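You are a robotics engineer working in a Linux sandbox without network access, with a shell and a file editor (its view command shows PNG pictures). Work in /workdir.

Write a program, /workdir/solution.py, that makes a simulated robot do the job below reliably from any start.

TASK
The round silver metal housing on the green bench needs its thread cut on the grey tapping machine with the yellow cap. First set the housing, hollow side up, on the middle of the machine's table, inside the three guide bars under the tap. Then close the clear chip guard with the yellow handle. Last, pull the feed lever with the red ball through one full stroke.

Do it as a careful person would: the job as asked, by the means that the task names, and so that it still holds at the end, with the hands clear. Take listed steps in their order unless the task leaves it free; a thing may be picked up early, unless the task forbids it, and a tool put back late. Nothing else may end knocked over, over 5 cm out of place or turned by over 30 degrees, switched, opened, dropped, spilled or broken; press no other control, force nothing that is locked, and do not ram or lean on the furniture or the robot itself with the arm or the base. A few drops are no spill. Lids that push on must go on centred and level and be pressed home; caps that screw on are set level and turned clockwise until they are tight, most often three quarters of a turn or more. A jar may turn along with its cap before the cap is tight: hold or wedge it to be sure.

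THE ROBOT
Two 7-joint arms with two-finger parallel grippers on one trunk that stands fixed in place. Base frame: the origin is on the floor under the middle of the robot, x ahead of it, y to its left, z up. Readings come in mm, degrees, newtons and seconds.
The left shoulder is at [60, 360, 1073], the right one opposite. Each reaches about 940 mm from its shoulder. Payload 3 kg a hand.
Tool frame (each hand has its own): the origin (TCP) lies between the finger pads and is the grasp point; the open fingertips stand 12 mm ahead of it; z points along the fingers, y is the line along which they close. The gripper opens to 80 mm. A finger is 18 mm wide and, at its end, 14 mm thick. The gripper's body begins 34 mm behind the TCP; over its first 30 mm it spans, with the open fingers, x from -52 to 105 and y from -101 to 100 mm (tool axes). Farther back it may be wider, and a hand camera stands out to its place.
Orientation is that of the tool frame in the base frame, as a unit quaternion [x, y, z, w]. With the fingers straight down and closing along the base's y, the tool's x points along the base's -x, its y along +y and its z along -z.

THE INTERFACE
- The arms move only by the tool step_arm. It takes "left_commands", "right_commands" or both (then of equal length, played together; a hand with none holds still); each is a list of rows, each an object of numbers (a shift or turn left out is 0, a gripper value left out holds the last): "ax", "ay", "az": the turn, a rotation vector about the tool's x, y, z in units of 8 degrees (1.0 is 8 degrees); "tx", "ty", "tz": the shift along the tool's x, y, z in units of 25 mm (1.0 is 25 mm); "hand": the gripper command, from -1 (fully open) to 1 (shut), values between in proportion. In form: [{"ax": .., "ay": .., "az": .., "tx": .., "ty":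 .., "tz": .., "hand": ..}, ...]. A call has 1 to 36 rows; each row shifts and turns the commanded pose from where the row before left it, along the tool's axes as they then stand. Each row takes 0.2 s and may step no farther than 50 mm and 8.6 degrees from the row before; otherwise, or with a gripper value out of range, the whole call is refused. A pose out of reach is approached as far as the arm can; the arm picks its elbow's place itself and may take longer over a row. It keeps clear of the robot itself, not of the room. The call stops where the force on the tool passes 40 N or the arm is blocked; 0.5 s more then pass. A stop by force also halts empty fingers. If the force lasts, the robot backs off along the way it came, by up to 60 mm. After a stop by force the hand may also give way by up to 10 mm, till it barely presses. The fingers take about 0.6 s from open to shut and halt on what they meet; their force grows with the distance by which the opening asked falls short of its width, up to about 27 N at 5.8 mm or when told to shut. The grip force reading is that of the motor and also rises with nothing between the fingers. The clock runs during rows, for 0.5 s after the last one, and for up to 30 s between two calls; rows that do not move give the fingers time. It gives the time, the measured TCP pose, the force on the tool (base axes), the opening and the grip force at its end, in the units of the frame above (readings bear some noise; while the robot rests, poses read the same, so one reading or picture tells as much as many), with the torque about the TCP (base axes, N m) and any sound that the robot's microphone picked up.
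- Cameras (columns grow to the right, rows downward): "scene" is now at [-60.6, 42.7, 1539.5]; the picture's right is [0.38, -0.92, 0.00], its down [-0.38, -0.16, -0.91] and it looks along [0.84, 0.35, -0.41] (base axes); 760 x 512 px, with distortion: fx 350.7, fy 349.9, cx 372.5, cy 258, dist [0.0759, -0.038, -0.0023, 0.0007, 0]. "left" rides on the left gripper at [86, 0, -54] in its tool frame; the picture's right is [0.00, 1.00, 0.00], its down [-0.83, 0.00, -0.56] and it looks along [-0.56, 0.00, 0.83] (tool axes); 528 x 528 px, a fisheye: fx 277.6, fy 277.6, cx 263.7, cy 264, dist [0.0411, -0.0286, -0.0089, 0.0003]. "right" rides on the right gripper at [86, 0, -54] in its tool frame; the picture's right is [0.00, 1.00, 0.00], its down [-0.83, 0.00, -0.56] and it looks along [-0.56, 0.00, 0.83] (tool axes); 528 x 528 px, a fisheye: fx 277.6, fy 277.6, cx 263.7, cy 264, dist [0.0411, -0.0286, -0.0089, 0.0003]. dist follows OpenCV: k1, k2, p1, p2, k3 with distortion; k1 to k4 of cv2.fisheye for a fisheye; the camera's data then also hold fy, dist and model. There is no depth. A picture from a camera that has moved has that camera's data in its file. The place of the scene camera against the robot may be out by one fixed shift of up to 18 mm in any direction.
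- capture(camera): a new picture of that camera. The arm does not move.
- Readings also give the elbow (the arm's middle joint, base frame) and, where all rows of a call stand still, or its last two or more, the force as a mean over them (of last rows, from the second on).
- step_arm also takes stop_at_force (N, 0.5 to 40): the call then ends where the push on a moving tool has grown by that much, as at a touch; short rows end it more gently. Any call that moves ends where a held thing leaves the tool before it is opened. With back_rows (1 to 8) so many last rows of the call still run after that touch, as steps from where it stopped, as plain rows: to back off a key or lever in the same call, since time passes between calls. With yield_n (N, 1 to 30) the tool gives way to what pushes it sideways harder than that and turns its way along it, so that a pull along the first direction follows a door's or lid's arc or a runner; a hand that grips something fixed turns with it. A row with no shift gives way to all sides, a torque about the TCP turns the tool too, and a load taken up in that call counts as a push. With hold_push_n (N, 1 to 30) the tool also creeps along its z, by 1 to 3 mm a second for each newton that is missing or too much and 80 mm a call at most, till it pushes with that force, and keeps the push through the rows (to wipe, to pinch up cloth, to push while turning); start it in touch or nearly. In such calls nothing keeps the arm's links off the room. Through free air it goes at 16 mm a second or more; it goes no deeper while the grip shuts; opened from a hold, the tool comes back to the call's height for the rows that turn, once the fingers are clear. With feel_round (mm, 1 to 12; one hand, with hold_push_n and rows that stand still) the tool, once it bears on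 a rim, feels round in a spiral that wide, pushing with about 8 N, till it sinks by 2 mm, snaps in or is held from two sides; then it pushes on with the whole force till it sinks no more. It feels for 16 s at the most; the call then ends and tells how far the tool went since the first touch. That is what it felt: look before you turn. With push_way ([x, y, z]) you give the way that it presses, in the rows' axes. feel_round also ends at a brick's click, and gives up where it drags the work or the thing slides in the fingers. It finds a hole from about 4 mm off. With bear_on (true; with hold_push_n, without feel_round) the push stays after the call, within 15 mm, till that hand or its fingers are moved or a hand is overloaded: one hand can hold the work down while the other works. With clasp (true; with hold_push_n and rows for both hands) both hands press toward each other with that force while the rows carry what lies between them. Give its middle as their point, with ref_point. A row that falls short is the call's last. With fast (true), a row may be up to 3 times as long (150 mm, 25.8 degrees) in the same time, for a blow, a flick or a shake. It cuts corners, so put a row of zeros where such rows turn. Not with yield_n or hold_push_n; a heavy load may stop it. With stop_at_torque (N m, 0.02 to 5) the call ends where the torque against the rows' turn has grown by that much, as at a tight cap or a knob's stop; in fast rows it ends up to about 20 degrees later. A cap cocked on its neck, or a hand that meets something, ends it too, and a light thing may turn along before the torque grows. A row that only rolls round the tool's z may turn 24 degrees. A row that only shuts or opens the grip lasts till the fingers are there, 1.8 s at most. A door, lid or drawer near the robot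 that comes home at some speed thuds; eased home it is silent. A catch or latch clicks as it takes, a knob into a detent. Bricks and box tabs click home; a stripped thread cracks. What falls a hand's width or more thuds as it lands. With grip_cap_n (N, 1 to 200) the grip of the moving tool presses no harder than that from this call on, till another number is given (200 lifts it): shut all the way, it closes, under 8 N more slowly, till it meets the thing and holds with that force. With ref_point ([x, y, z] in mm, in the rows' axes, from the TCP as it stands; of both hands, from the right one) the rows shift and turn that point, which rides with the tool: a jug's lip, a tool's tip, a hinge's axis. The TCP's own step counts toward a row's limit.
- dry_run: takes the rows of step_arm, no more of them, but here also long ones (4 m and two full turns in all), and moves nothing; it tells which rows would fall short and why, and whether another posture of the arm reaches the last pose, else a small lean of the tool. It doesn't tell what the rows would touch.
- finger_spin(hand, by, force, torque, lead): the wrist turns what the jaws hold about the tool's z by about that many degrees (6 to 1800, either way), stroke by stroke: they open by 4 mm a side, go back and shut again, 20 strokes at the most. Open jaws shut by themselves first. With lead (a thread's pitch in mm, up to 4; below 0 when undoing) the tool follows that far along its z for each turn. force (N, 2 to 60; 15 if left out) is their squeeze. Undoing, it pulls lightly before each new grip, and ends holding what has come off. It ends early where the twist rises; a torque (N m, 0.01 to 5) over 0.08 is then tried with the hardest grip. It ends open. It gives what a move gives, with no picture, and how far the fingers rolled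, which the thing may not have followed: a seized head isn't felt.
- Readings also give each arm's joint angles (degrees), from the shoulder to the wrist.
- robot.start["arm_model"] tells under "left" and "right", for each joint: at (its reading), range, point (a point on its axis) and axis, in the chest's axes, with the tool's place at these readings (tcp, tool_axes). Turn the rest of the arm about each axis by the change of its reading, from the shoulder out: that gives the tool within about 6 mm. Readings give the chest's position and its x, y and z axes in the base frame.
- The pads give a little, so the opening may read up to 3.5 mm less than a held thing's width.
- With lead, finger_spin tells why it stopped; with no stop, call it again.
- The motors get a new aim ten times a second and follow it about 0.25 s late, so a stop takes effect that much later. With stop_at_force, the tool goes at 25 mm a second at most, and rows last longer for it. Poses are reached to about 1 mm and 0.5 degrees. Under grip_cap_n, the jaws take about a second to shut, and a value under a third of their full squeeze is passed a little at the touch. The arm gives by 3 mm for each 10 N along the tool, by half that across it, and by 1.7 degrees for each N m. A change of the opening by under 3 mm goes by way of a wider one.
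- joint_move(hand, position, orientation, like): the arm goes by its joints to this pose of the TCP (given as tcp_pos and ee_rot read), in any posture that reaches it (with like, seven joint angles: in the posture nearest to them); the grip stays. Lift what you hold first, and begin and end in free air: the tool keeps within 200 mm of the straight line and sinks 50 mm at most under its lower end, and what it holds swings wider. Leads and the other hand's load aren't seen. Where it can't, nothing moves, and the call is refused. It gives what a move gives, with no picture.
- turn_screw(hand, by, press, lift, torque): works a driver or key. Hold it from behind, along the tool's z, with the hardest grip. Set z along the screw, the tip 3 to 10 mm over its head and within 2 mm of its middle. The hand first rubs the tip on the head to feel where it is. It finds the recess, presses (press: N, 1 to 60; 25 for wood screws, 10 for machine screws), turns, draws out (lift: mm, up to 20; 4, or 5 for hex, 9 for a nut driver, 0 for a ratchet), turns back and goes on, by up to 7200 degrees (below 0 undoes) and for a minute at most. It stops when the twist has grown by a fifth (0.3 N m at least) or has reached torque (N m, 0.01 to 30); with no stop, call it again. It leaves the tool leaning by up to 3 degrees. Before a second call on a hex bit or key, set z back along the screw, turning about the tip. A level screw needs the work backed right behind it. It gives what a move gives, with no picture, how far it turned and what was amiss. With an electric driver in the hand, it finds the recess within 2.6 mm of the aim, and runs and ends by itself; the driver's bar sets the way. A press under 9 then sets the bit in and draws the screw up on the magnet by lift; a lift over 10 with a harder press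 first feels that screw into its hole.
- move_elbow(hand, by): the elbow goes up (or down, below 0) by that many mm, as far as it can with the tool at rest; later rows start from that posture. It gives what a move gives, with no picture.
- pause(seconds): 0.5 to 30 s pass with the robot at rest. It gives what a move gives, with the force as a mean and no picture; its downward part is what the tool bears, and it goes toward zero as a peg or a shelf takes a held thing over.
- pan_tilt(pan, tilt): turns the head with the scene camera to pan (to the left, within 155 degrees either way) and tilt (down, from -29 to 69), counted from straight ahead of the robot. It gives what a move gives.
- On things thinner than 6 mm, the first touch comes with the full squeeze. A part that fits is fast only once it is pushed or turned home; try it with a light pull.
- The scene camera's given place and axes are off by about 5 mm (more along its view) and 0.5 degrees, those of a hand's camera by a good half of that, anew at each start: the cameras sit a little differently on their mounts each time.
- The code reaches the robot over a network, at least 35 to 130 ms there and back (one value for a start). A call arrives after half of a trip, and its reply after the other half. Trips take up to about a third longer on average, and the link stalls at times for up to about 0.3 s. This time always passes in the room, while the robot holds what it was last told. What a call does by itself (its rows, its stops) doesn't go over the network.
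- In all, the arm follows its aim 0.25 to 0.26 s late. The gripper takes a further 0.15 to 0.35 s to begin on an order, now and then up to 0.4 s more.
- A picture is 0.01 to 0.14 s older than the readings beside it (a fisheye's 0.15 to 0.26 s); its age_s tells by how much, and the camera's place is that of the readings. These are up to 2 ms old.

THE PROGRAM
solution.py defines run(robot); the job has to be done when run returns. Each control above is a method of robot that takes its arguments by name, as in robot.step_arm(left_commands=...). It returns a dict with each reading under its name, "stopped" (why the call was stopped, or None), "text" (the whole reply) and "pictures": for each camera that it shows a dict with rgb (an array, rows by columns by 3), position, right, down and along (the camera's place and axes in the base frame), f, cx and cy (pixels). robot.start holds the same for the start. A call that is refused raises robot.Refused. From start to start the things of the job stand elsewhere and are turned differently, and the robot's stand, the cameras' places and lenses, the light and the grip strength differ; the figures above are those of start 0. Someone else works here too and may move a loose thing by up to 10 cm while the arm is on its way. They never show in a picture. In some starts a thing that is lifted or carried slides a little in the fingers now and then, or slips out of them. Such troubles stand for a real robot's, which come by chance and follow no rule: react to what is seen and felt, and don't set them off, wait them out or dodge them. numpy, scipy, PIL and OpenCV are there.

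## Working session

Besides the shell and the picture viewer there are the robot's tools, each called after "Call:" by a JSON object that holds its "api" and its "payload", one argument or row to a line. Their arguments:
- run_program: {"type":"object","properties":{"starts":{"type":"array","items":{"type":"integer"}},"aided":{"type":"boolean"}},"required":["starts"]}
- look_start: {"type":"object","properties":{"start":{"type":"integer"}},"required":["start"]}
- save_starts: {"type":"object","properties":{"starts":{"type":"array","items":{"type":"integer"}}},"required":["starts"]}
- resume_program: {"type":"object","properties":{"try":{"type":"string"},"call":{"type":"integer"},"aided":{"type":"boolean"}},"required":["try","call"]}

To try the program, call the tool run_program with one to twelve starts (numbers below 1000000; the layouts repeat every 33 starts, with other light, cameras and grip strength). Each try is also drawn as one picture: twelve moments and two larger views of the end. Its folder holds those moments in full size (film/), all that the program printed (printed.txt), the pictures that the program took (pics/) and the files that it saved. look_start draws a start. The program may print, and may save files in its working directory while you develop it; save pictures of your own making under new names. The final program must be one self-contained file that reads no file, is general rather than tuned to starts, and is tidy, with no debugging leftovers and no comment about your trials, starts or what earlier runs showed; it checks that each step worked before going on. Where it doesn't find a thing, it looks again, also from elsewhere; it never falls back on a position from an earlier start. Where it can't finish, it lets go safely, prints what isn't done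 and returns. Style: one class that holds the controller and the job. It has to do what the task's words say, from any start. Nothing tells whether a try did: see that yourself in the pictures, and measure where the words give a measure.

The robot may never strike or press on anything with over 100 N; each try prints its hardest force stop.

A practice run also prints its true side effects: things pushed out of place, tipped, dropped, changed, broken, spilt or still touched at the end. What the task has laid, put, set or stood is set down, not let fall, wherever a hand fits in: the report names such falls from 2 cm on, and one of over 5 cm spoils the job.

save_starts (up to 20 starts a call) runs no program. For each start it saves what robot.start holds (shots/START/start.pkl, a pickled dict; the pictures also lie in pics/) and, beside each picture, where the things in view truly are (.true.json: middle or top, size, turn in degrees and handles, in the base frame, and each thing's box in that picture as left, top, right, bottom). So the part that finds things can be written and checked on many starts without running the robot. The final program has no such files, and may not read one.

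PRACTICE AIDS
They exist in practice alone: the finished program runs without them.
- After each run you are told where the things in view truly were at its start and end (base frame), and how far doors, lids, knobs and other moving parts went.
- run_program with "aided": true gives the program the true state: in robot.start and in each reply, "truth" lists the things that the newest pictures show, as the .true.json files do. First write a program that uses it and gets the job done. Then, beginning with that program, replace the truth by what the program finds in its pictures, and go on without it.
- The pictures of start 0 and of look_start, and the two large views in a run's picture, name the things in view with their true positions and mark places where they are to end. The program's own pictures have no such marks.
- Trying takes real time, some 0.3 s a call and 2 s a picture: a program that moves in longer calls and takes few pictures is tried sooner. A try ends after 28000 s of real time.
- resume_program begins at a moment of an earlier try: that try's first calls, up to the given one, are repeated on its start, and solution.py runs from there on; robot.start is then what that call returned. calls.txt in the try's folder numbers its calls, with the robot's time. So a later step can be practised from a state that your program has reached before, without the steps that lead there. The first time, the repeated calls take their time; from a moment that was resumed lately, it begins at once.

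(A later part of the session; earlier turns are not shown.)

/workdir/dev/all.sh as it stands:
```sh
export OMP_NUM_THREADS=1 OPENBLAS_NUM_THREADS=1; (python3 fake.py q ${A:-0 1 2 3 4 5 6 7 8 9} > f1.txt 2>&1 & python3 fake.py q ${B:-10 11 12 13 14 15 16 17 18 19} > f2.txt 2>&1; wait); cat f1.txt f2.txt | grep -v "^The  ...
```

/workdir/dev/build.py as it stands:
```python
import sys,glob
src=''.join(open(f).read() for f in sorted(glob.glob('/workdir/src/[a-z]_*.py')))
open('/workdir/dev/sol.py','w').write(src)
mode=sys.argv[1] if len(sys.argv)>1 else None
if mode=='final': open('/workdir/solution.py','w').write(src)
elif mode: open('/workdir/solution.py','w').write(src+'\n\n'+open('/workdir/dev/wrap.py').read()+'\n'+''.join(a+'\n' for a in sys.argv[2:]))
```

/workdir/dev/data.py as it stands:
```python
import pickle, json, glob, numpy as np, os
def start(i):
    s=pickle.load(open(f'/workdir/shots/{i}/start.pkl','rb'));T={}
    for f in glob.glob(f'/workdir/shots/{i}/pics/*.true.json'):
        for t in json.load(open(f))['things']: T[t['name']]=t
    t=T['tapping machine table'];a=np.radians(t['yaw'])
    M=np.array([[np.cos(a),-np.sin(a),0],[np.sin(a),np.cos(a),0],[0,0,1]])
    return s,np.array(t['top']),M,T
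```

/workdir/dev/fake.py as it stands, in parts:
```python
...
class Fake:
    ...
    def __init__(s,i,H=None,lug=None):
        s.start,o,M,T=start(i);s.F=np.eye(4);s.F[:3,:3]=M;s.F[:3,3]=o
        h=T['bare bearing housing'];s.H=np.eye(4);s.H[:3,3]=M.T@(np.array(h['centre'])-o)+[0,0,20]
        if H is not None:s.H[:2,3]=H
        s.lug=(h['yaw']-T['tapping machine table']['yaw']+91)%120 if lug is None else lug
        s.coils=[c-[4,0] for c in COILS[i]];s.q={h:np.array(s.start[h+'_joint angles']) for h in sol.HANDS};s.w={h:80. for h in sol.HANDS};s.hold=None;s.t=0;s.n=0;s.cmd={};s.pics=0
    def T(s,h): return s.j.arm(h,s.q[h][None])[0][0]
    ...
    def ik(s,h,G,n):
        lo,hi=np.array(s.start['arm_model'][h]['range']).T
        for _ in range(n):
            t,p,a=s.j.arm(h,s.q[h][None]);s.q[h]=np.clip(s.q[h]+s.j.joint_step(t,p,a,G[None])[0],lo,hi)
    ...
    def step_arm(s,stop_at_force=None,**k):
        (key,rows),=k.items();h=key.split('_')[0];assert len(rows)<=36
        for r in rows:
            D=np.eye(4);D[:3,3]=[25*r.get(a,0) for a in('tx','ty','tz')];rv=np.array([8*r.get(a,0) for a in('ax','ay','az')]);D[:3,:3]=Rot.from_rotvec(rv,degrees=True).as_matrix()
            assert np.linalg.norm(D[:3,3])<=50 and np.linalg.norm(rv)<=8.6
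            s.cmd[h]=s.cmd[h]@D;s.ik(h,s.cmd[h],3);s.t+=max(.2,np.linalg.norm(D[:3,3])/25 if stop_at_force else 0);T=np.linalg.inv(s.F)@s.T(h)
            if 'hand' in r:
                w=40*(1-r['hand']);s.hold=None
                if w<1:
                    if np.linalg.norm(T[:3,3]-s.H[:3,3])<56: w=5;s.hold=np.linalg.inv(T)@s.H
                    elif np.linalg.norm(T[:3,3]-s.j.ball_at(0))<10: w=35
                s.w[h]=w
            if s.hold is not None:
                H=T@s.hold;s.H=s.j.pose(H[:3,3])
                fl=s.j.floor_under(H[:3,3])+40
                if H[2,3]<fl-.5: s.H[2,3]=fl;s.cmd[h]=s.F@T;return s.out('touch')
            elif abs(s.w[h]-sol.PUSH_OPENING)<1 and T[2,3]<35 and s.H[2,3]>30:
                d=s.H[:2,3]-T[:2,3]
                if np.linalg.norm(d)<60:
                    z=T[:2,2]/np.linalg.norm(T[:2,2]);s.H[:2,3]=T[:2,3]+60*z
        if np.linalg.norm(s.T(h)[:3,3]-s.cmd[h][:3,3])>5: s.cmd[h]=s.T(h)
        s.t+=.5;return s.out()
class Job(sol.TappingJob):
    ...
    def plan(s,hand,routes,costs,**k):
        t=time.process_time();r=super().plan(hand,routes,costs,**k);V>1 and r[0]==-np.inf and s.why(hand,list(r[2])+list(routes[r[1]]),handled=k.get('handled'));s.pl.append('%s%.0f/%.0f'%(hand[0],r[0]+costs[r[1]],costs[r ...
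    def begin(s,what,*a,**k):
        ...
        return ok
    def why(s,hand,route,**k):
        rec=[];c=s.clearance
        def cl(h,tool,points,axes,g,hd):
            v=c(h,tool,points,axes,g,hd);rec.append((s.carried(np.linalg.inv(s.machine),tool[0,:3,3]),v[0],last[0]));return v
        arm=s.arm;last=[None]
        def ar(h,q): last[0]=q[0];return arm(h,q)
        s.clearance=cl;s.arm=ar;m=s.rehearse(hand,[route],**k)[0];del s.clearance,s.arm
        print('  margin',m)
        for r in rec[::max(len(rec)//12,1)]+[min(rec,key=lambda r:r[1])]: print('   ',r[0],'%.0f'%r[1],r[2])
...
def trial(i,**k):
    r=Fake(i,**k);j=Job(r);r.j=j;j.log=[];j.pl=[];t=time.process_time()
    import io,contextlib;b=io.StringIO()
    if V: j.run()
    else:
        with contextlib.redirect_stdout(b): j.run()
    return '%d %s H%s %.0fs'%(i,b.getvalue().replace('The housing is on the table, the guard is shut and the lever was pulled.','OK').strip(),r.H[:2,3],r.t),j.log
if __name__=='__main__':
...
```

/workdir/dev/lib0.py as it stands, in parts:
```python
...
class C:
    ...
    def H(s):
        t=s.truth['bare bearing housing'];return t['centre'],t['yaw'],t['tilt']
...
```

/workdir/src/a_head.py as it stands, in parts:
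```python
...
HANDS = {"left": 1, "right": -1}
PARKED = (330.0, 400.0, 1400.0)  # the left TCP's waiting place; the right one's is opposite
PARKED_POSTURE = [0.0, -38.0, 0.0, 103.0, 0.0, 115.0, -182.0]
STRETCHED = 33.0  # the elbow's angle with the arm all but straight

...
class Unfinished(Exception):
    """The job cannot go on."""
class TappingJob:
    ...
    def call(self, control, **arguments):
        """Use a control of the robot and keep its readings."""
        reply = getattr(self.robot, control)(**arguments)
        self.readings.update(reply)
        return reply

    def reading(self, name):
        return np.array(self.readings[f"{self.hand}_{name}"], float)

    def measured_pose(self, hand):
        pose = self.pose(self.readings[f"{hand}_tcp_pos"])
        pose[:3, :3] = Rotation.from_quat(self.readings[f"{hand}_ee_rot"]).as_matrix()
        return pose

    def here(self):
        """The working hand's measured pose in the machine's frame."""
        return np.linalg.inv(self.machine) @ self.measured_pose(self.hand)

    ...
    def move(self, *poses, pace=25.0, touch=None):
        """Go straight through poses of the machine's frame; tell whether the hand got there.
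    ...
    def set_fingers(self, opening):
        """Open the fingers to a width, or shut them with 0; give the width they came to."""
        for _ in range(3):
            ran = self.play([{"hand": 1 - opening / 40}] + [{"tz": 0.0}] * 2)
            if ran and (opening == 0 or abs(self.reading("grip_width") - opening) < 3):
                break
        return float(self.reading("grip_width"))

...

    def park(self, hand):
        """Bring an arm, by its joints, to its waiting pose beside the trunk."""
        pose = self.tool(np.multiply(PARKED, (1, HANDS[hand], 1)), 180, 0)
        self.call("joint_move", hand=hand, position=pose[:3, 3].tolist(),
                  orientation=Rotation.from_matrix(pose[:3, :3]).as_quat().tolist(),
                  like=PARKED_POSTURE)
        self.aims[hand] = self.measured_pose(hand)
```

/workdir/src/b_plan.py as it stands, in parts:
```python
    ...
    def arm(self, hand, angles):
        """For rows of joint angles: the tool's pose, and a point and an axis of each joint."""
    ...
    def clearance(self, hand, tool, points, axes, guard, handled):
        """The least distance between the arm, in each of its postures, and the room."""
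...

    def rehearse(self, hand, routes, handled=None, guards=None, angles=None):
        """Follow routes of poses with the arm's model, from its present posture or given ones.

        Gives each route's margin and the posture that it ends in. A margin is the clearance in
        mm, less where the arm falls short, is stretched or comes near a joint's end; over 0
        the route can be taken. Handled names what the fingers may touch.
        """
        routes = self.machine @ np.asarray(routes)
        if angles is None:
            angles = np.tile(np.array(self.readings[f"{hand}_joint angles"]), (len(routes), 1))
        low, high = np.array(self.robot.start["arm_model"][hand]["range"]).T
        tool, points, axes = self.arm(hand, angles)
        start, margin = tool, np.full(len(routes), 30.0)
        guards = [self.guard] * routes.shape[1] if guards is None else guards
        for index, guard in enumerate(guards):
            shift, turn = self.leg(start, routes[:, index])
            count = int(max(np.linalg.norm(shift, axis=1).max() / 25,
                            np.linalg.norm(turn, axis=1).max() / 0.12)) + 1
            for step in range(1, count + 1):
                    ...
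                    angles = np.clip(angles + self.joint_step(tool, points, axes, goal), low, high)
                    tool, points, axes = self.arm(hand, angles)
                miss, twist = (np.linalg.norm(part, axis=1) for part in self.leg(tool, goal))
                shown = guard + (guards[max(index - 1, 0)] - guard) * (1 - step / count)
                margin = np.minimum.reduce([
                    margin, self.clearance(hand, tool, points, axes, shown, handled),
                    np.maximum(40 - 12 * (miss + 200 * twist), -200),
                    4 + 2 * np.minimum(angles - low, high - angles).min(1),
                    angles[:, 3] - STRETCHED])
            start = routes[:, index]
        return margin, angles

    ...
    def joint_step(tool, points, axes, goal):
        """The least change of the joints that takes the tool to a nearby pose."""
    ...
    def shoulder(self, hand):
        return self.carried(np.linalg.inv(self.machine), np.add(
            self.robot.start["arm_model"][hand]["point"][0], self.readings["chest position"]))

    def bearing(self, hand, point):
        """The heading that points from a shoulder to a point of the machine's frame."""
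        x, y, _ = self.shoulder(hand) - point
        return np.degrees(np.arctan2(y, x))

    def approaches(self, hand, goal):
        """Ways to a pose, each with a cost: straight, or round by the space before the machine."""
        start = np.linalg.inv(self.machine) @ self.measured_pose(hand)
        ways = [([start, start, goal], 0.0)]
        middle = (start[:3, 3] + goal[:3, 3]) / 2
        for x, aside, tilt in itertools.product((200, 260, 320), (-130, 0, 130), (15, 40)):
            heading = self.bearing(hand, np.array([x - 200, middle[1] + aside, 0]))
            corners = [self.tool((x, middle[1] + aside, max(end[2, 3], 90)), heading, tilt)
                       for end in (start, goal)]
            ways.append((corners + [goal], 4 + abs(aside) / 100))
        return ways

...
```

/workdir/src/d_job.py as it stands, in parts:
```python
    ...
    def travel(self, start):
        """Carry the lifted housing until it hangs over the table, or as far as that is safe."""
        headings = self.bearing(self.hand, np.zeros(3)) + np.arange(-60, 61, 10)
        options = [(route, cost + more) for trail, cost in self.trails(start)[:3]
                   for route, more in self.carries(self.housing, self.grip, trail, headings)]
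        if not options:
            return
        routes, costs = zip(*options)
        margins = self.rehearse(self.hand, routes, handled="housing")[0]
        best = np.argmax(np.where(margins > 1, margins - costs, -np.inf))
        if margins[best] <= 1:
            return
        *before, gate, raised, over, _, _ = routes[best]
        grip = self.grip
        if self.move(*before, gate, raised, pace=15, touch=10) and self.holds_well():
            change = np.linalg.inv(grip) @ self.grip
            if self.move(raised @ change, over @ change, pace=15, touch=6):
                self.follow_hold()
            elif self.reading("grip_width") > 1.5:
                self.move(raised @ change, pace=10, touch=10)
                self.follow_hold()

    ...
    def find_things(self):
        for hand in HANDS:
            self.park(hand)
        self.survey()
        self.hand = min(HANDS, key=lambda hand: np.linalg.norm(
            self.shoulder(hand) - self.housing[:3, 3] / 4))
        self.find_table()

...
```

```bash
cd /workdir && python3 - <<'EOF'
p='/workdir/src/b_plan.py';s=open(p).read()
i=s.index('    def approaches(')
s=s[:i]+'''    def swing_room(self, hand, postures):
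        """The clearance of an arm that goes by its joints between postures and the parked one."""
        path = np.linspace(postures, np.tile(PARKED_POSTURE, (len(postures), 1)), 16)
        room = self.clearance(hand, *self.arm(hand, path.reshape(-1, 7)), self.guard, None)
        return room.reshape(16, -1).min(0)

    def open_spots(self, hand, places):
        """Tool poses in the open space before the machine, facing away from the shoulder."""
        return np.array([self.tool(place, self.bearing(hand, np.subtract(place, (200, 0, 0))), 35)
                         for place in places])

    def gates(self, hand, goal):
        """Postures with the elbow out from which a parked arm sets off for a goal, with costs."""
        options = list(itertools.product((340, 420, 280), ELBOWS_OUT))
        spots = self.machine @ self.open_spots(hand, [(x, goal[1, 3], 340) for x, _ in options])
        low, high = np.array(self.robot.start["arm_model"][hand]["range"]).T
        angles = np.array([(-30, 45, out, 110, -60, 50, -100) for _, out in options], float)
        for _ in range(25):
            tool, points, axes = self.arm(hand, angles)
            axes[:, 2] = 0
            angles = np.clip(angles + self.joint_step(tool, points, axes, spots), low + 8, high - 8)
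        good = (np.abs(tool - spots).max((1, 2)) < 0.1) & (self.swing_room(hand, angles) > 60)
        costs = np.array([2 * ELBOWS_OUT.index(out) for _, out in options])
        return angles[good][:3], costs[good][:3]

    def approaches(self, hand, start, goal):
        """Ways between poses, each with a cost: straight, or round by the space before the bench."""
        ways = [([start, start, start, goal], 0.0)]
        middle = (start[1, 3] + goal[1, 3]) / 2
        for x, aside, tilt in itertools.product((200, 260, 320), (-130, 0, 130), (15, 40)):
            heading = self.bearing(hand, np.array([x - 200, middle + aside, 0]))
            corners = [self.tool((x, middle + aside, max(end[2, 3], 90)), heading, tilt)
                       for end in (start, goal)]
            drawn_back = self.pose((np.clip(170 - start[0, 3], 0, 70), 0, 0)) @ start
            ways.append(([drawn_back] + corners + [goal], 4 + abs(aside) / 100))
        return ways

    def plan(self, hand, routes, costs, **scene):
        """The best of some routes: its worth and index, the way to it and that way's first posture.

        The worth is None where no route can be taken.
        """
        routes, costs = np.asarray(routes), np.asarray(costs, float)
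        if self.parked or hand != self.hand:
            starts, extras = self.gates(hand, routes[costs.argmin(), 0])
            if not len(starts):
                return None, 0, None, None
        else:
            starts, extras = np.array([self.reading("joint angles")]), [0]
        _, postures = self.rehearse(hand, starts[[0] * len(routes)], routes[:, :1])
        margin = self.rehearse(hand, postures, routes, **scene)[0]
        ranked = np.argsort(costs - np.where(margin > 2, margin, margin - 100))
        poses = np.linalg.inv(self.machine) @ self.arm(hand, starts)[0]
        options = [(index, way, start, cost + extra + costs[index])
                   for index in np.concatenate([ranked[:3], ranked[3:30:4]])
                   for start, pose, extra in zip(starts, poses, extras)
                   for way, cost in self.approaches(hand, pose, routes[index, 0])]
        indices, ways, starts, costs = (np.array(column) for column in zip(*options))
        before, postures = self.rehearse(hand, starts, ways)
        margin = np.minimum(before + 3, self.rehearse(hand, postures, routes[indices], **scene)[0])
        best = np.argmax(np.where(margin > 2, margin - costs, margin - 1000))
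        worth = margin[best] - costs[best] if margin[best] > 2 else None
        return worth, indices[best], ways[best], starts[best]

    def begin(self, what, options, opening=None, **scene):
        """Take a hand to the start of the best route for a task, and give that route.

        Options gives, for a hand, pairs of a route and its cost. The working hand stays in
        use unless the other would do clearly better.
        """
        plans = []
        for hand in sorted(HANDS, key=lambda name: name != self.hand):
            pairs = list(options(hand))
            if not pairs or plans and plans[0][0] > 5:
                continue
            routes, costs = zip(*pairs)
            worth, index, way, posture = self.plan(hand, routes, costs, **scene)
            if worth is not None:
                plans.append((worth + 12 * (hand == self.hand), hand, routes[index], way, posture))
        if not plans:
            if self.parked:
                raise Unfinished(f"no arm has a clear way to {what}")
            self.withdraw()
            return self.begin(what, options, opening, **scene)
        _, hand, route, way, posture = max(plans, key=lambda plan: plan[0])
        if hand != self.hand or self.parked:
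            self.withdraw()
            self.hand, self.parked = hand, False
            self.swing(hand, posture)
        if not self.move(*way):
            raise Unfinished(f"the arm was held up on its way to {what}")
        if opening is not None:
            self.set_fingers(opening)
        return list(route)

    def withdraw(self):
        """Take the working hand away from the machine and park it."""
        if self.parked:
            return
        start = self.here()
        places = itertools.product((280, 340, 420), (-150, 0, 150), (340, 480))
        ways, costs = (np.array(column) for column in zip(*(
            (way, cost + np.linalg.norm((spot - start)[:3, 3]) / 50)
            for spot in self.open_spots(self.hand, places)
            for way, cost in self.approaches(self.hand, start, spot))))
        margin, postures = self.rehearse(
            self.hand, np.tile(self.reading("joint angles"), (len(ways), 1)), ways)
        margin = np.minimum(margin, self.swing_room(self.hand, postures) - 50)
        best = np.argmax(np.where(margin > 0, margin - costs, margin - 1000))
        if margin[best] < -10 or not self.move(*ways[best]):
            raise Unfinished("the arm found no clear way back from the machine")
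        self.swing(self.hand, PARKED_POSTURE)
        self.parked = True
'''
s=s.replace('''def rehearse(self, hand, routes, handled=None, guards=None, angles=None):
        """Follow routes of poses with the arm's model, from its present posture or given ones.''','''def rehearse(self, hand, angles, routes, handled=None, guards=None):
        """Follow routes of poses with the arm's model, each from a posture of its own.''')
s=s.replace('''        if angles is None:
            angles = np.tile(np.array(self.readings[f"{hand}_joint angles"]), (len(routes), 1))
''','')
open(p,'w').write(s)
p='/workdir/src/a_head.py';s=open(p).read()
i=s.index('    def park(')
s=s[:i]+'''    def swing(self, hand, posture):
        """Bring an arm to a posture by its joints."""
        pose = self.arm(hand, np.array([posture]))[0][0]
        self.call("joint_move", hand=hand, position=pose[:3, 3].tolist(),
                  orientation=Rotation.from_matrix(pose[:3, :3]).as_quat().tolist(),
                  like=[float(angle) for angle in posture])
        self.aims[hand] = self.measured_pose(hand)
        if np.linalg.norm((self.aims[hand] - pose)[:3, 3]) > 30:
            raise Unfinished(f"the {hand} arm was held up as it swung round")
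'''
s=s.replace('''PARKED = (330.0, 400.0, 1400.0)  # the left TCP's waiting place; the right one's is opposite
PARKED_POSTURE = [0.0, -38.0, 0.0, 103.0, 0.0, 115.0, -182.0]
''','''PARKED_POSTURE = (-8.0, -38.0, 0.0, 103.0, 0.0, 115.0, -172.0)  # high, beside the trunk
ELBOWS_OUT = (55, 35, 75)  # angles of the upper arm's roll to work with, the best first
''')
open(p,'w').write(s)
p='/workdir/src/d_job.py';s=open(p).read()
s=s.replace("self.park(hand)","self.swing(hand, PARKED_POSTURE)")
s=s.replace('''        margins = self.rehearse(self.hand, routes, handled="housing")[0]
''','''        postures = np.tile(self.reading("joint angles"), (len(routes), 1))
        margins = self.rehearse(self.hand, postures, routes, handled="housing")[0]
''')
open(p,'w').write(s)
s=open('dev/fake.py').read()
s=s.replace("V>1 and r[0]==-np.inf and s.why(hand,list(r[2])","V>1 and r[0] is None and r[2] is not None and s.why(hand,r[3],list(r[2])").replace("def why(s,hand,route,**k)","def why(s,hand,q,route,**k)").replace("s.rehearse(hand,[route],**k)","s.rehearse(hand,q[None],[route],**k)")
s=s.replace("s.pl.append('%s%.0f/%.0f'%(hand[0],r[0]+costs[r[1]],costs[r[1]]))","s.pl.append(hand[0]+('X' if r[0] is None else '%.0f/%.0f'%(r[0]+costs[r[1]],costs[r[1]])))")
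open('dev/fake.py','w').write(s)
EOF
python3 dev/build.py; cd dev; unset SET; time bash all.sh
```

```text
0 OK H[-0. -0.] 158s @table l30/6 | @H l30/0 | H l9/16 rX | push l20/0 | guard l13/5 | lever l27/3
1 OK H[-0. -0.] 154s @table l27/2 | @H l30/0 | H l8/14 | push l20/3 | guard l8/0 | lever l27/2
2 Not done: closing the guard, pulling the lever (the arm found no clear way back from the machine).
3 OK H[-0. -0.] 160s @table l30/2 | @H l29/0 | H l9/12 | push l20/0 | guard l11/2 | lever lX r5/9
4 OK H[-0. -0.] 156s @table r28/2 | @H r30/2 | H r9/17 l9/16 | push r20/0 | guard r12/5 | lever r27/2
5 OK H[-0. -0.] 153s @table l28/2 | @H l30/0 | H l9/15 | push l20/0 | guard l8/0 | lever l23/4
6 OK H[-0. -0.] 156s @table r30/2 | @H r30/0 | H r9/16 | push r20/0 | guard r6/0 | lever r27/2
7 OK H[-0. -0.] 155s @table r30/6 | @H r30/0 | H r9/18 lX | push r10/5 | guard r8/0 | lever r27/2
8 OK H[-0. -0.] 173s @table r27/8 | @H r29/2 | H r9/20 lX | push r6/2 | push r6/2 | guard r8/0 | lever r27/2
9 OK H[-0. -0.] 154s @table r28/2 | @H r30/2 | H r9/15 | push r9/0 | guard r11/2 | lever r27/2
10 OK H[-0. -0.] 154s @table l25/6 | @H l26/2 | H l7/13 | push l19/7 | guard l11/5 | lever l27/2
11 OK H[-0.  0.] 160s @table l24/5 | @H l30/0 | H l4/18 rX | push l17/7 | guard l7/4 | lever l22/1
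12 OK H[-0.  0.] 155s @table l25/6 | @H l30/0 | H l7/21 rX | push l19/7 | guard l8/0 | lever l27/2
13 OK H[-0. -0.] 153s @table r29/2 | @H r30/2 | H r9/15 | push r20/0 | guard r11/2 | lever r27/2
14 OK H[-0. -0.] 153s @table l28/2 | @H l30/0 | H l9/13 | push l20/0 | guard l11/2 | lever l26/3
15 OK H[-0.  0.] 154s @table r27/2 | @H r29/2 | H r8/15 lX | push r20/3 | guard r8/0 | lever r27/2
16 OK H[-0. -0.] 154s @table r30/2 | @H r30/2 | H r8/15 | push r20/0 | guard r10/2 | lever r27/2
17 OK H[-0.  0.] 163s @table l28/2 | @H l29/6 | H lX r9/12 | push r20/0 | guard r11/2 | lever r19/4
18 OK H[-0. -0.] 161s @table l27/2 | @H l30/0 | H l8/23 r4/20 | push l20/3 | guard l11/2 | lever l27/2
19 OK H[-0. -0.] 151s @table l30/2 | @H l30/0 | H l8/12 | push l20/0 | guard l12/5 | lever l9/4
real	3m28.543s
user	6m24.464s
sys	0m13.217s
```

```bash
cd /workdir/dev; export OMP_NUM_THREADS=1 OPENBLAS_NUM_THREADS=1; (python3 fake.py w 2 > f1.txt 2>&1 & python3 fake.py v 8 > f2.txt 2>&1; wait); head -30 f1.txt; head -12 f2.txt
```

```text
a view of the table right ['r19/6'] [212. -30. 184.] hd -9 -9 tilt 70 [ -74.  -80.  102.  159.   81.    6. -164.]
a view of the housing right ['r15/11'] [288.  53. 128.] hd -27 -27 tilt 24 [ -63.  -70.   74.  169.   60.   51. -155.]
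  margin [-200.]
    [340.  80. 340.] 157 [  42.   48.   55.   60.  -52.   55. -155.]
    [339.  80. 316.] 145 [  40.   49.   55.   64.  -52.   52. -155.]
    [336.  80. 243.] 123 [  38.   52.   54.   70.  -55.   43. -156.]
    [333.  80. 170.] 102 [  37.   57.   52.   72.  -58.   36. -158.]
    [330.  80.  97.] 107 [  38.   64.   49.   71.  -61.   31. -161.]
    [328.  80.  49.] 81 [  39.   70.   48.   69.  -62.   27. -165.]
    [300. 101.   0.] 32 [  48.   83.   49.   48.  -59.   31. -174.]
    [280.  94.  15.] 47 [  53.   87.   52.   35.  -55.   36. -182.]
    [265.  45.  -9.] 23 [  51.   86.   45.   35.  -43.   35. -189.]
    [256.  32.  13.] 45 [  52.   83.   39.   35.  -34.   36. -192.]
    [248.  12.  14.] 47 [  52.   82.   34.   35.  -27.   36. -195.]
    [239. -16.  15.] 47 [  52.   81.   28.   35.  -19.   36. -200.]
    [265.  45.  -9.] 23 [  51.   86.   45.   35.  -43.   35. -189.]
the housing right ['r8/16', 'lX'] [129.  31.  73.] hd -44 -25 tilt 41 [ -54.  -76.  104.  172.   65.   49. -118.]
  move failed None [95. 47. 34.] goal [95. 47. 23.] [-107.  -88.  106.  140.  105.   37. -186.]
the housing on the table right ['r10/9'] [ 77. -28.  72.] hd -20 -20 tilt 50 [ -86.  -90.  105.  147.   87.   33. -159.]
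  margin [-18.]
    [ 96. -21.  62.] 41 [-101.  -93.  105.  137.   95.   32. -169.]
    [ 96. -21.  62.] 41 [-101.  -93.  105.  137.   95.   32. -169.]
    [101. -15. 111.] -6 [ -99.  -91.  100.  140.   92.   34. -172.]
    [106. -10. 160.] -18 [ -97.  -90.   93.  143.   88.   35. -174.]
    [111.  -5. 208.] -18 [ -96.  -89.   87.  144.   85.   37. -177.]
    [116.  -0. 257.] -5 [ -95.  -89.   80.  145.   81.   39. -179.]
    [121.   5. 306.] 41 [ -95.  -88.   74.  144.   77.   41. -181.]
    [132.   2. 289.] 29 [ -93.  -89.   76.  147.   78.   40. -180.]
    [143.   2. 259.] 20 [ -89.  -91.   80.  149.   81.   39. -179.]
    [143.   2. 228.] -11 [ -89.  -91.   85.  150.   85.   36. -178.]
a view of the table right ['r27/8'] [ 176. -114.  184.] hd -38 -38 tilt 70 [ -93.  -79.   99.  111.   23.   17. -116.]
a view of the housing right ['r29/2'] [349. 203. 122.] hd -28 -28 tilt 34 [-119.  -10.  106.  150.    1.   -5. -163.]
the housing right ['r9/20', 'lX'] [125.  37.  73.] hd -44 -19 tilt 41 [-136.  -30.  126.  152.   11.  -22. -146.]
  move failed None [100.  44.  34.] goal [100.  44.  23.] [-147.  -51.  145.   99.    3.    3. -140.]
the housing on the table right ['r6/2'] [82.  0. 72.] hd -0 -0 tilt 50 [ -22.   34.   25.  105. -133.   10.  -58.]
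the housing on the table right ['r6/2'] [82.  0. 72.] hd -0 -0 tilt 50 [ -22.   34.   25.  105. -133.   10.  -58.]
the guard right ['r8/0'] [147.  -0. 190.] hd -0 -0 tilt 50 [ -33.   22.   39.  102.  -53.   14. -136.]
the lever right ['r27/2'] [156.  70. 198.] hd -0 -0 tilt 75 [ -35.   23.   36.   84.  -60.    3. -134.]
The housing is on the table, the guard is shut and the lever was pulled.
8  H[-0. -0.] 173s 
```

```bash
cd /workdir && python3 - <<'EOF'
p='/workdir/src/b_plan.py';s=open(p).read()
s=s.replace("angles[:, 3] - STRETCHED])","2 * angles[:, 1], angles[:, 3] - STRETCHED])")
s=s.replace('''        angles = np.array([(-30, 45, out''','''        low[1] = 5
        angles = np.array([(-30, 45, out''')
s=s.replace('''mm, less where the arm falls short, is stretched or comes near a joint's end; over 0
        the route can be taken. Handled names what the fingers may touch.''','''mm, less where the arm falls short, is stretched, comes near a joint's end or swings its
        elbow over the shoulder; over 0 the route can be taken. Handled names what the fingers
        may touch, and guards the guard's angle at each pose.''')
open(p,'w').write(s)
p='/workdir/src/a_head.py';s=open(p).read()
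s=s.replace("ELBOWS_OUT = (55, 35, 75)","ELBOWS_OUT = (65, 90, 40, 115)")
open(p,'w').write(s)
s=open('dev/fake.py').read()
s=s.replace("s.cmd[h]=s.cmd[h]@D;s.ik(h,s.cmd[h],3);","s.cmd[h]=s.cmd[h]@D;s.ik(h,s.cmd[h],3);s.qs.append(s.q[h]);").replace("s.pics=0","s.pics=0;s.qs=[]")
s=s.replace("'%d %s H%s %.0fs'%(","'%d %s %s%s'%(").replace(",r.H[:2,3],r.t)",",np.min(r.qs,0)[[1,3,5,6]],np.max(r.qs,0)[[1,3]])")
open('dev/fake.py','w').write(s)
EOF
python3 dev/build.py; cd dev; time bash all.sh
```

```text
0 OK [   7.   61.   14. -162.][ 53. 124.] @table lX r30/8 | @H r30/0 | H rX l7/16 | push l19/4 | guard l10/2 | lever l26/3
1 OK [  16.   36.   14. -159.][ 79. 127.] @table lX r30/0 | @H r30/0 | H r9/15 | push r8/3 | guard r13/5 | lever r3/9
2 Not done: setting the housing on the table, closing the guard, pulling the lever (no arm has a clear way to the housing). [  43.   59.   17. -151.][62. 81.] @table rX l27/0 | @H l29/0 | H lX rX | H lX rX
3 OK [  28.   39.   33. -149.][ 86. 126.] @table l24/2 | @H l29/0 | H l9/12 | push l20/0 | guard l8/0 | lever lX r4/9
4 OK [  10.   61.  -15. -188.][ 74. 146.] @table r23/8 | @H r30/2 | H r5/16 l9/16 | push r20/2 | guard r8/0 | lever r21/3
5 OK [   5.   55.   13. -158.][ 57. 131.] @table l19/2 | @H l28/0 | H l9/15 | push l20/3 | guard l7/0 | lever l22/4
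6 OK [  26.   68.   46. -140.][ 78. 140.] @table r24/0 | @H r30/0 | H r9/16 lX | push r18/0 | guard r13/5 | lever r27/2
7 Not done: setting the housing on the table, closing the guard, pulling the lever (no arm has a clear way to the housing). [  25.   79.   23. -144.][ 53. 101.] @table rX l30/0 | @H l30/0 | H lX rX | H lX rX
8 Not done: setting the housing on the table, closing the guard, pulling the lever (no arm has a clear way to the housing). [  42.   35.   20. -143.][81. 83.] @table rX l30/0 | @H l2/20 rX | H lX rX | H lX rX
9 OK [  12.   61.  -12. -196.][ 76. 134.] @table r23/8 | @H r30/2 | H r12/12 | push r9/0 | guard r8/0 | lever r22/3
10 Not done: setting the housing on the table, closing the guard, pulling the lever (no arm has a clear way to the housing). [  24.   65.   24. -145.][ 61. 101.] @table lX r30/0 | @H r30/18 | H rX lX | H rX lX
11 OK [  12.   42.    2. -166.][ 72. 134.] @table lX r12/6 | @H r28/0 | H rX l7/20 | push l18/0 | guard l8/0 | lever l27/3
12 Not done: setting the housing on the table, closing the guard, pulling the lever (no arm has a clear way to the housing). [  22.   71.   17. -149.][ 40. 120.] @table lX r30/0 | @H r30/0 | H rX lX | H rX lX
13 OK [  10.   58.   -9. -185.][ 65. 129.] @table r21/11 | @H r29/0 | H r9/15 | push r20/0 | guard r11/2 | lever r25/2
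14 OK [  15.   59.   -3. -185.][ 66. 127.] @table lX r21/11 | @H r26/0 | H r9/14 | push r20/0 | guard r11/2 | lever r26/3
15 Not done: setting the housing on the table, closing the guard, pulling the lever (no arm has a clear way to the housing). [  17.   60.   18. -148.][ 68. 109.] @table rX l30/0 | @H l27/12 | H lX rX | H lX rX
16 Not done: setting the housing on the table, closing the guard, pulling the lever (no arm has a clear way to the housing on the table). [  22.   35.   22. -139.][ 87. 113.] @table rX l28/0 | @H l30/3 | H l2/16 r2/13 | push lX rX
17 OK [  16.   53.   23. -156.][ 75. 116.] @table lX r28/2 | @H r28/3 | H r9/12 | push r20/0 | guard r13/5 | lever r20/4
18 OK [  10.   41.  -22. -206.][ 78. 158.] @table lX r30/0 | @H r26/8 | H r6/19 l9/19 | push r20/7 | guard r13/5 | lever r8/9
19 OK [  22.   41.   16. -157.][ 88. 131.] @table lX r28/0 | @H r30/0 | H r8/14 | push rX l12/0 | guard l8/0 | lever l8/4
real	2m48.580s
user	5m20.689s
sys	0m5.838s
```

```bash
cd /workdir/dev; cat > t_gate.py <<'EOF'
from fake import *
import itertools
for i,h in ((7,'right'),(2,'right'),(12,'left')):
    r=Fake(i);j=Job(r);r.j=j;j.machine=r.F;j.coils=r.coils;j.housing=r.H
    options=list(itertools.product((340,280),sol.ELBOWS_OUT))
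    spots=j.machine@j.open_spots(h,[(x,0,340) for x,_ in options])
    low,high=np.array(r.start['arm_model'][h]['range']).T;low[1]=5
    angles=np.array([(-30,45,out,110,-60,50,-100) for _,out in options],float)
    for _ in range(25):
        tool,points,axes=j.arm(h,angles);axes[:,2]=0
        angles=np.clip(angles+j.joint_step(tool,points,axes,spots),low+8,high-8)
    for o,a,e,s,p in zip(options,angles,np.abs(tool-spots).max((1,2)),j.swing_room(h,angles),points): print(i,o,a,'%.2f %.0f'%(e,s),'elbow',p[3]-p[0],'wrist',p[5]-p[0])
EOF
python3 t_gate.py
```

```text
7 (340, 65) [ -59.   13.   65.  130.   72.   79. -201.] 112.50 91 elbow [119. -49. 300.] wrist [436.  33.  83.]
7 (340, 90) [-156.   13.   90.  106.   85.  171. -201.] 411.84 240 elbow [ -31. -104.  308.] wrist [ 136. -457.  268.]
7 (340, 40) [ -13.   13.   40.  157.   49.   98. -180.] 455.66 143 elbow [141.  25. 294.] wrist [256. 145. -62.]
7 (340, 115) [ -72.   69.  115.  128.  -85.   74. -125.] 13.47 64 elbow [ 112. -220.  214.] wrist [387.  60. 229.]
7 (280, 65) [ -49.   13.   65.  127.   41.   36. -197.] 163.75 17 elbow [125. -31. 300.] wrist [442.  95. 105.]
7 (280, 90) [-156.   13.   90.  111.  104.  169. -201.] 436.05 231 elbow [ -31. -104.  308.] wrist [ 139. -453.  248.]
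7 (280, 40) [ -19.   13.   40.  139.   28.   38. -187.] 296.28 40 elbow [143.   6. 294.] wrist [382. 138.  12.]
7 (280, 115) [ -63.   75.  115.  119.  -91.   81. -130.] 0.00 35 elbow [ 203. -229.  114.] wrist [437.  61. 239.]
2 (340, 65) [ -51.   60.   65.  166.   83.  120. -163.] 261.04 49 elbow [ 229. -226.   59.] wrist [ 195.  125. -114.]
2 (340, 90) [-156.   13.   90.  105.   60.  171. -201.] 218.20 8 elbow [ -31. -104.  308.] wrist [ 136. -457.  265.]
2 (340, 40) [  -9.   13.   40.  166.   51.  115. -145.] 326.63 124 elbow [138.  36. 294.] wrist [201. 141. -80.]
2 (340, 115) [-70.  54. 115. 142. -77.  65. -70.] 286.54 60 elbow [ 199. -215.  145.] wrist [314. 159. 179.]
2 (280, 65) [ -70.   73.   65.  166.   81.  114. -156.] 240.78 -10 elbow [ 191. -226.  138.] wrist [ 220.   77. -111.]
2 (280, 90) [-156.   13.   90.   99.   51.  171. -201.] 217.32 18 elbow [ -31. -104.  308.] wrist [ 128. -463.  309.]
2 (280, 40) [ -23.   13.   40.  166.   48.  120. -153.] 325.89 96 elbow [143.   4. 294.] wrist [228.  91. -80.]
2 (280, 115) [-81.  61. 115. 144. -78.  69. -79.] 239.83 29 elbow [ 161. -261.  112.] wrist [333.  87. 170.]
12 (340, 65) [ -71.   13.   65.  133.   77.  113. -200.] 80.43 98 elbow [109.  69. 300.] wrist [412.  36.  53.]
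12 (340, 90) [-156.   13.   90.  102.   69.  171. -201.] 352.29 179 elbow [-31. 104. 308.] wrist [132. 461. 292.]
12 (340, 40) [ -17.   13.   40.  161.   50.  122. -171.] 446.81 146 elbow [142. -20. 294.] wrist [ 230. -121.  -75.]
12 (340, 115) [ -87.   60.  115.  137.  -78.   62. -119.] 60.86 26 elbow [131. 275. 117.] wrist [371. -27. 191.]
12 (280, 65) [ -66.   13.   65.  129.   71.   81. -201.] 102.90 30 elbow [113.  62. 300.] wrist [440.  18.  87.]
12 (280, 90) [-156.   13.   90.  104.   80.  171. -201.] 380.20 175 elbow [-31. 104. 308.] wrist [134. 460. 281.]
12 (280, 40) [ -19.   13.   40.  158.   51.  100. -181.] 450.09 126 elbow [142. -12. 294.] wrist [ 263. -118.  -65.]
12 (280, 115) [ -79.   68.  115.  129.  -84.   72. -126.] 14.61 8 elbow [ 84. 226. 220.] wrist [390. -21. 226.]
```

```bash
cd /workdir && python3 - <<'EOF'
p='/workdir/src/b_plan.py';s=open(p).read()
i=s.index('    def gates(');k=s.index('    def approaches(')
s=s[:i]+'''    def gates(self, hand, goal):
        """Postures with the elbow out from which a parked arm sets off for a goal, with costs."""
        seeds = np.array(list(itertools.product(
            (340, 280, 400), (-85, -50, -15), (45, 65, 85), (75, 105), [120], [-75], [65], [-115])))
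        spots = self.machine @ self.open_spots(hand, [(x, goal[1, 3], 300) for x in seeds[:, 0]])
        low, high = np.array(self.robot.start["arm_model"][hand]["range"]).T
        angles = seeds[:, 1:].astype(float)
        for _ in range(20):
            tool, points, axes = self.arm(hand, angles)
            angles = np.clip(angles + self.joint_step(tool, points, axes, spots), low + 6, high - 6)
        good = (np.abs(tool - spots).max((1, 2)) < 0.1) & (angles[:, 1] > 20) \\
            & (self.swing_room(hand, angles) > 45)
        if not good.any():
            return [], []
        rise = (points[good, 3] - points[good, 0])[:, 2]
        chosen = [np.argmin(np.abs(rise - wanted) + np.abs(seeds[good, 0] - 350) / 4)
                  for wanted in ELBOW_RISES]
        return angles[good][chosen], 2 * np.arange(len(chosen))

'''+s[k:]
open(p,'w').write(s)
p='/workdir/src/a_head.py';s=open(p).read()
s=s.replace("ELBOWS_OUT = (65, 90, 40, 115)  # angles of the upper arm's roll to work with, the best first","ELBOW_RISES = (100, 190, 10)  # heights of the elbow over the shoulder to work with, the best first")
s=s.replace("(-8.0, -38.0, 0.0, 103.0, 0.0, 115.0, -172.0)","(-100.0, 57.0, 148.0, 102.0, -33.0, 128.0, -139.0)")
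open(p,'w').write(s)
EOF
python3 dev/build.py; cd dev; cat > t_gate.py <<'EOF'
from fake import *
for i,h in ((7,'right'),(2,'right'),(12,'left'),(3,'left'),(3,'right')):
    r=Fake(i);j=Job(r);r.j=j;j.machine=r.F;j.coils=r.coils;j.housing=r.H
    A,c=j.gates(h,np.eye(4))
    if len(A):
      t,p,a=j.arm(h,A)
      for k in range(len(A)): print(i,A[k],j.swing_room(h,A)[k].round(),'elbow',p[k,3]-p[k,0],(np.linalg.inv(r.F)@t[k])[:3,3])
print(j.arm('left',np.array([sol.PARKED_POSTURE]))[0][0,:3,3])
for i in range(20):
    r=Fake(i);j=Job(r);r.j=j;j.machine=r.F;o=[]
    for h in sol.HANDS:
        q=np.linspace(r.q[h],sol.PARKED_POSTURE,30);t,p,a=j.arm(h,q);P=t[:,:3,3];L=np.linspace(P[0],P[-1],100)
        o.append((np.linalg.norm(P[:,None]-L,axis=2).min(1).max(),min(P[0,2],P[-1,2])-P[:,2].min(),j.clearance(h,t,p,a,100,None).min()))
    print(i,np.array(o).ravel(),end=' ')
EOF
python3 t_gate.py
```

```text
7 [ -69.   80.  116.  132.  -93.   81. -125.] 143.0 elbow [ 177. -259.   91.] [340.   0. 300.]
7 [ -79.   59.  113.  133.  -80.   61. -126.] 143.0 elbow [ 122. -237.  189.] [340.   0. 300.]
7 [ -69.   80.  116.  132.  -93.   81. -125.] 143.0 elbow [ 177. -259.   91.] [340.   0. 300.]
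2 [-127.   84.  146.  165.  -66.   80. -116.] 135.0 elbow [-150. -272.  101.] [340.   0. 300.]
2 [-140.   69.  142.  161.  -64.   64. -122.] 84.0 elbow [-177. -213.  173.] [280.  -0. 300.]
2 [-114.   93.  143.  164.  -73.   94. -111.] 123.0 elbow [ -86. -311.   49.] [340.  -0. 300.]
12 [ -83.   80.  121.  142.  -88.   79. -124.] 144.0 elbow [107. 293.  97.] [340.   0. 300.]
12 [ -95.   61.  121.  143.  -76.   60. -127.] 144.0 elbow [ 47. 261. 190.] [340.  -0. 300.]
12 [ -84.   89.  127.  151.  -87.   88. -122.] 198.0 elbow [ 96. 307.  54.] [400.  -0. 300.]
3 [ -49.   73.  110.  122.  -93.   77. -124.] 139.0 elbow [252. 171. 119.] [340.   0. 300.]
3 [ -54.   60.  106.  122.  -84.   65. -124.] 140.0 elbow [219. 164. 179.] [340.   0. 300.]
3 [ -49.   73.  110.  122.  -93.   77. -124.] 139.0 elbow [252. 171. 119.] [340.   0. 300.]
3 [ -33.   70.  105.  110.  -94.   75. -126.] 133.0 elbow [286. -93. 127.] [340.   0. 300.]
3 [ -37.   56.   98.  110.  -83.   62. -127.] 134.0 elbow [253. -86. 188.] [340.   0. 300.]
3 [ -33.   70.  105.  110.  -94.   75. -126.] 133.0 elbow [286. -93. 127.] [340.   0. 300.]
[ 360.  397. 1373.]
0 [241. 174. 159. 243. 199. 384.] 1 [244. 188. 116. 224. 195. 105.] 2 [244. 199. 258. 219. 140. 130.] 3 [228. 199. 161. 262. 180. 202.] 4 [238. 202. 119. 259. 191. 143.] 5 [229. 200. 128. 259. 175. 140.] 6 [238. 193. 380. 253. 188. 181.] 7 [236. 202. 139. 263. 169. 185.] 8 [235. 167. 132. 231. 147. 194.] 9 [235. 200. 114. 261. 190. 150.] 10 [260. 216. 113. 241. 196. 133.] 11 [254. 190. 190. 248. 174. 142.] 12 [244. 153. 152. 240. 198. 135.] 13 [271. 160. 165. 228. 199. 129.] 14 [228. 199. 126. 261. 189. 160.] 15 [249. 180. 115. 263. 170. 144.] 16 [240. 204. 162. 263. 170. 186.] 17 [244. 209. 117. 235. 179. 132.] 18 [245. 208. 114. 230. 201. 108.] 19 [253. 192.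 161. 229. 198. 170.] 
```

```bash
cd /workdir/dev; time bash all.sh
```

```text
0 OK [  18.   62.   24. -144.][ 72. 137.] @table l30/2 | @H l30/0 | H l5/16 rX | H l5/16 rX | push l19/4 | guard l12/5 | lever l27/3
1 OK [  21.   68.   31. -145.][ 72. 141.] @table l28/2 | @H l30/0 | H l9/14 | push l19/0 | guard l8/0 | lever l27/2
2 OK [   9.  109.   31. -145.][ 84. 170.] @table r25/6 | @H r19/11 | H r6/17 lX | push r15/4 | guard r11/2 | lever r21/3
3 OK [  59.   43.   42. -142.][ 88. 126.] @table l28/2 | @H l29/0 | H l9/12 | push l20/0 | guard l8/0 | lever lX r10/9
4 OK [  52.   74.   49. -140.][ 88. 146.] @table r30/2 | @H r30/0 | H r12/14 | push r20/0 | guard r11/2 | lever r27/2
5 OK [  40.   58.   33. -204.][ 94. 135.] @table l30/2 | @H l30/0 | H l11/11 | push l18/0 | guard l8/0 | lever l25/4
6 OK [  40.   54.   58. -138.][ 87. 141.] @table r30/2 | @H r30/0 | H r2/15 lX | push r17/0 | guard r10/2 | lever r27/2
7 OK [  59.   68.   36. -143.][ 96. 150.] @table r30/5 | @H r30/0 | H r9/17 lX | push r9/3 | guard r8/0 | lever r27/2
8 OK [  52.   68.   27. -145.][ 91. 141.] @table r30/5 | @H r30/0 | H r9/16 | push r18/3 | guard r8/0 | lever r27/2
9 OK [  53.   74.   30. -204.][ 94. 135.] @table r30/2 | @H r30/0 | H r12/12 | push r9/0 | guard r11/2 | lever r27/2
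10 OK [  12.   76.   10. -150.][ 63. 145.] @table l28/2 | @H l30/3 | H l7/13 | push l20/0 | guard l8/0 | lever l23/6
11 OK [  49.   68.   29. -154.][ 88. 140.] @table l30/5 | @H l30/0 | H l9/18 rX | push l20/0 | guard l8/0 | lever l27/2
12 OK [  13.   77.   15. -147.][ 71. 147.] @table l28/2 | @H l30/0 | H l9/17 rX | push l20/0 | guard l8/0 | lever l27/3
13 OK [  27.   63.   25. -198.][ 90. 127.] @table r30/2 | @H r30/0 | H r16/16 | push r22/0 | guard r11/2 | lever r26/3
14 OK [  39.   58.   32. -204.][ 93. 140.] @table l30/2 | @H l30/0 | H l12/11 | push l18/0 | guard l8/0 | lever l25/4
15 OK [  16.   70.    8. -205.][ 81. 141.] @table r28/2 | @H r30/0 | H r6/13 | push r14/0 | guard r11/2 | lever r27/2
16 OK [  19.   61.   22. -151.][ 78. 131.] @table r28/2 | @H r30/0 | H r9/15 | push r20/0 | guard r11/2 | lever r26/3
17 OK [  44.   61.   25. -203.][ 89. 139.] @table l30/2 | @H l29/3 | H l9/10 | push l19/3 | guard l8/0 | lever l26/2
18 OK [  13.   67.   17. -146.][ 72. 141.] @table l28/2 | @H l30/0 | H l9/19 r9/19 | push l20/0 | guard l8/0 | lever l27/2
19 OK [  34.   39.   19. -181.][ 81. 130.] @table l28/2 | @H l30/0 | H l8/9 | push l20/0 | guard l8/0 | lever l6/4
real	2m57.937s
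user	5m19.680s
sys	0m4.635s
```

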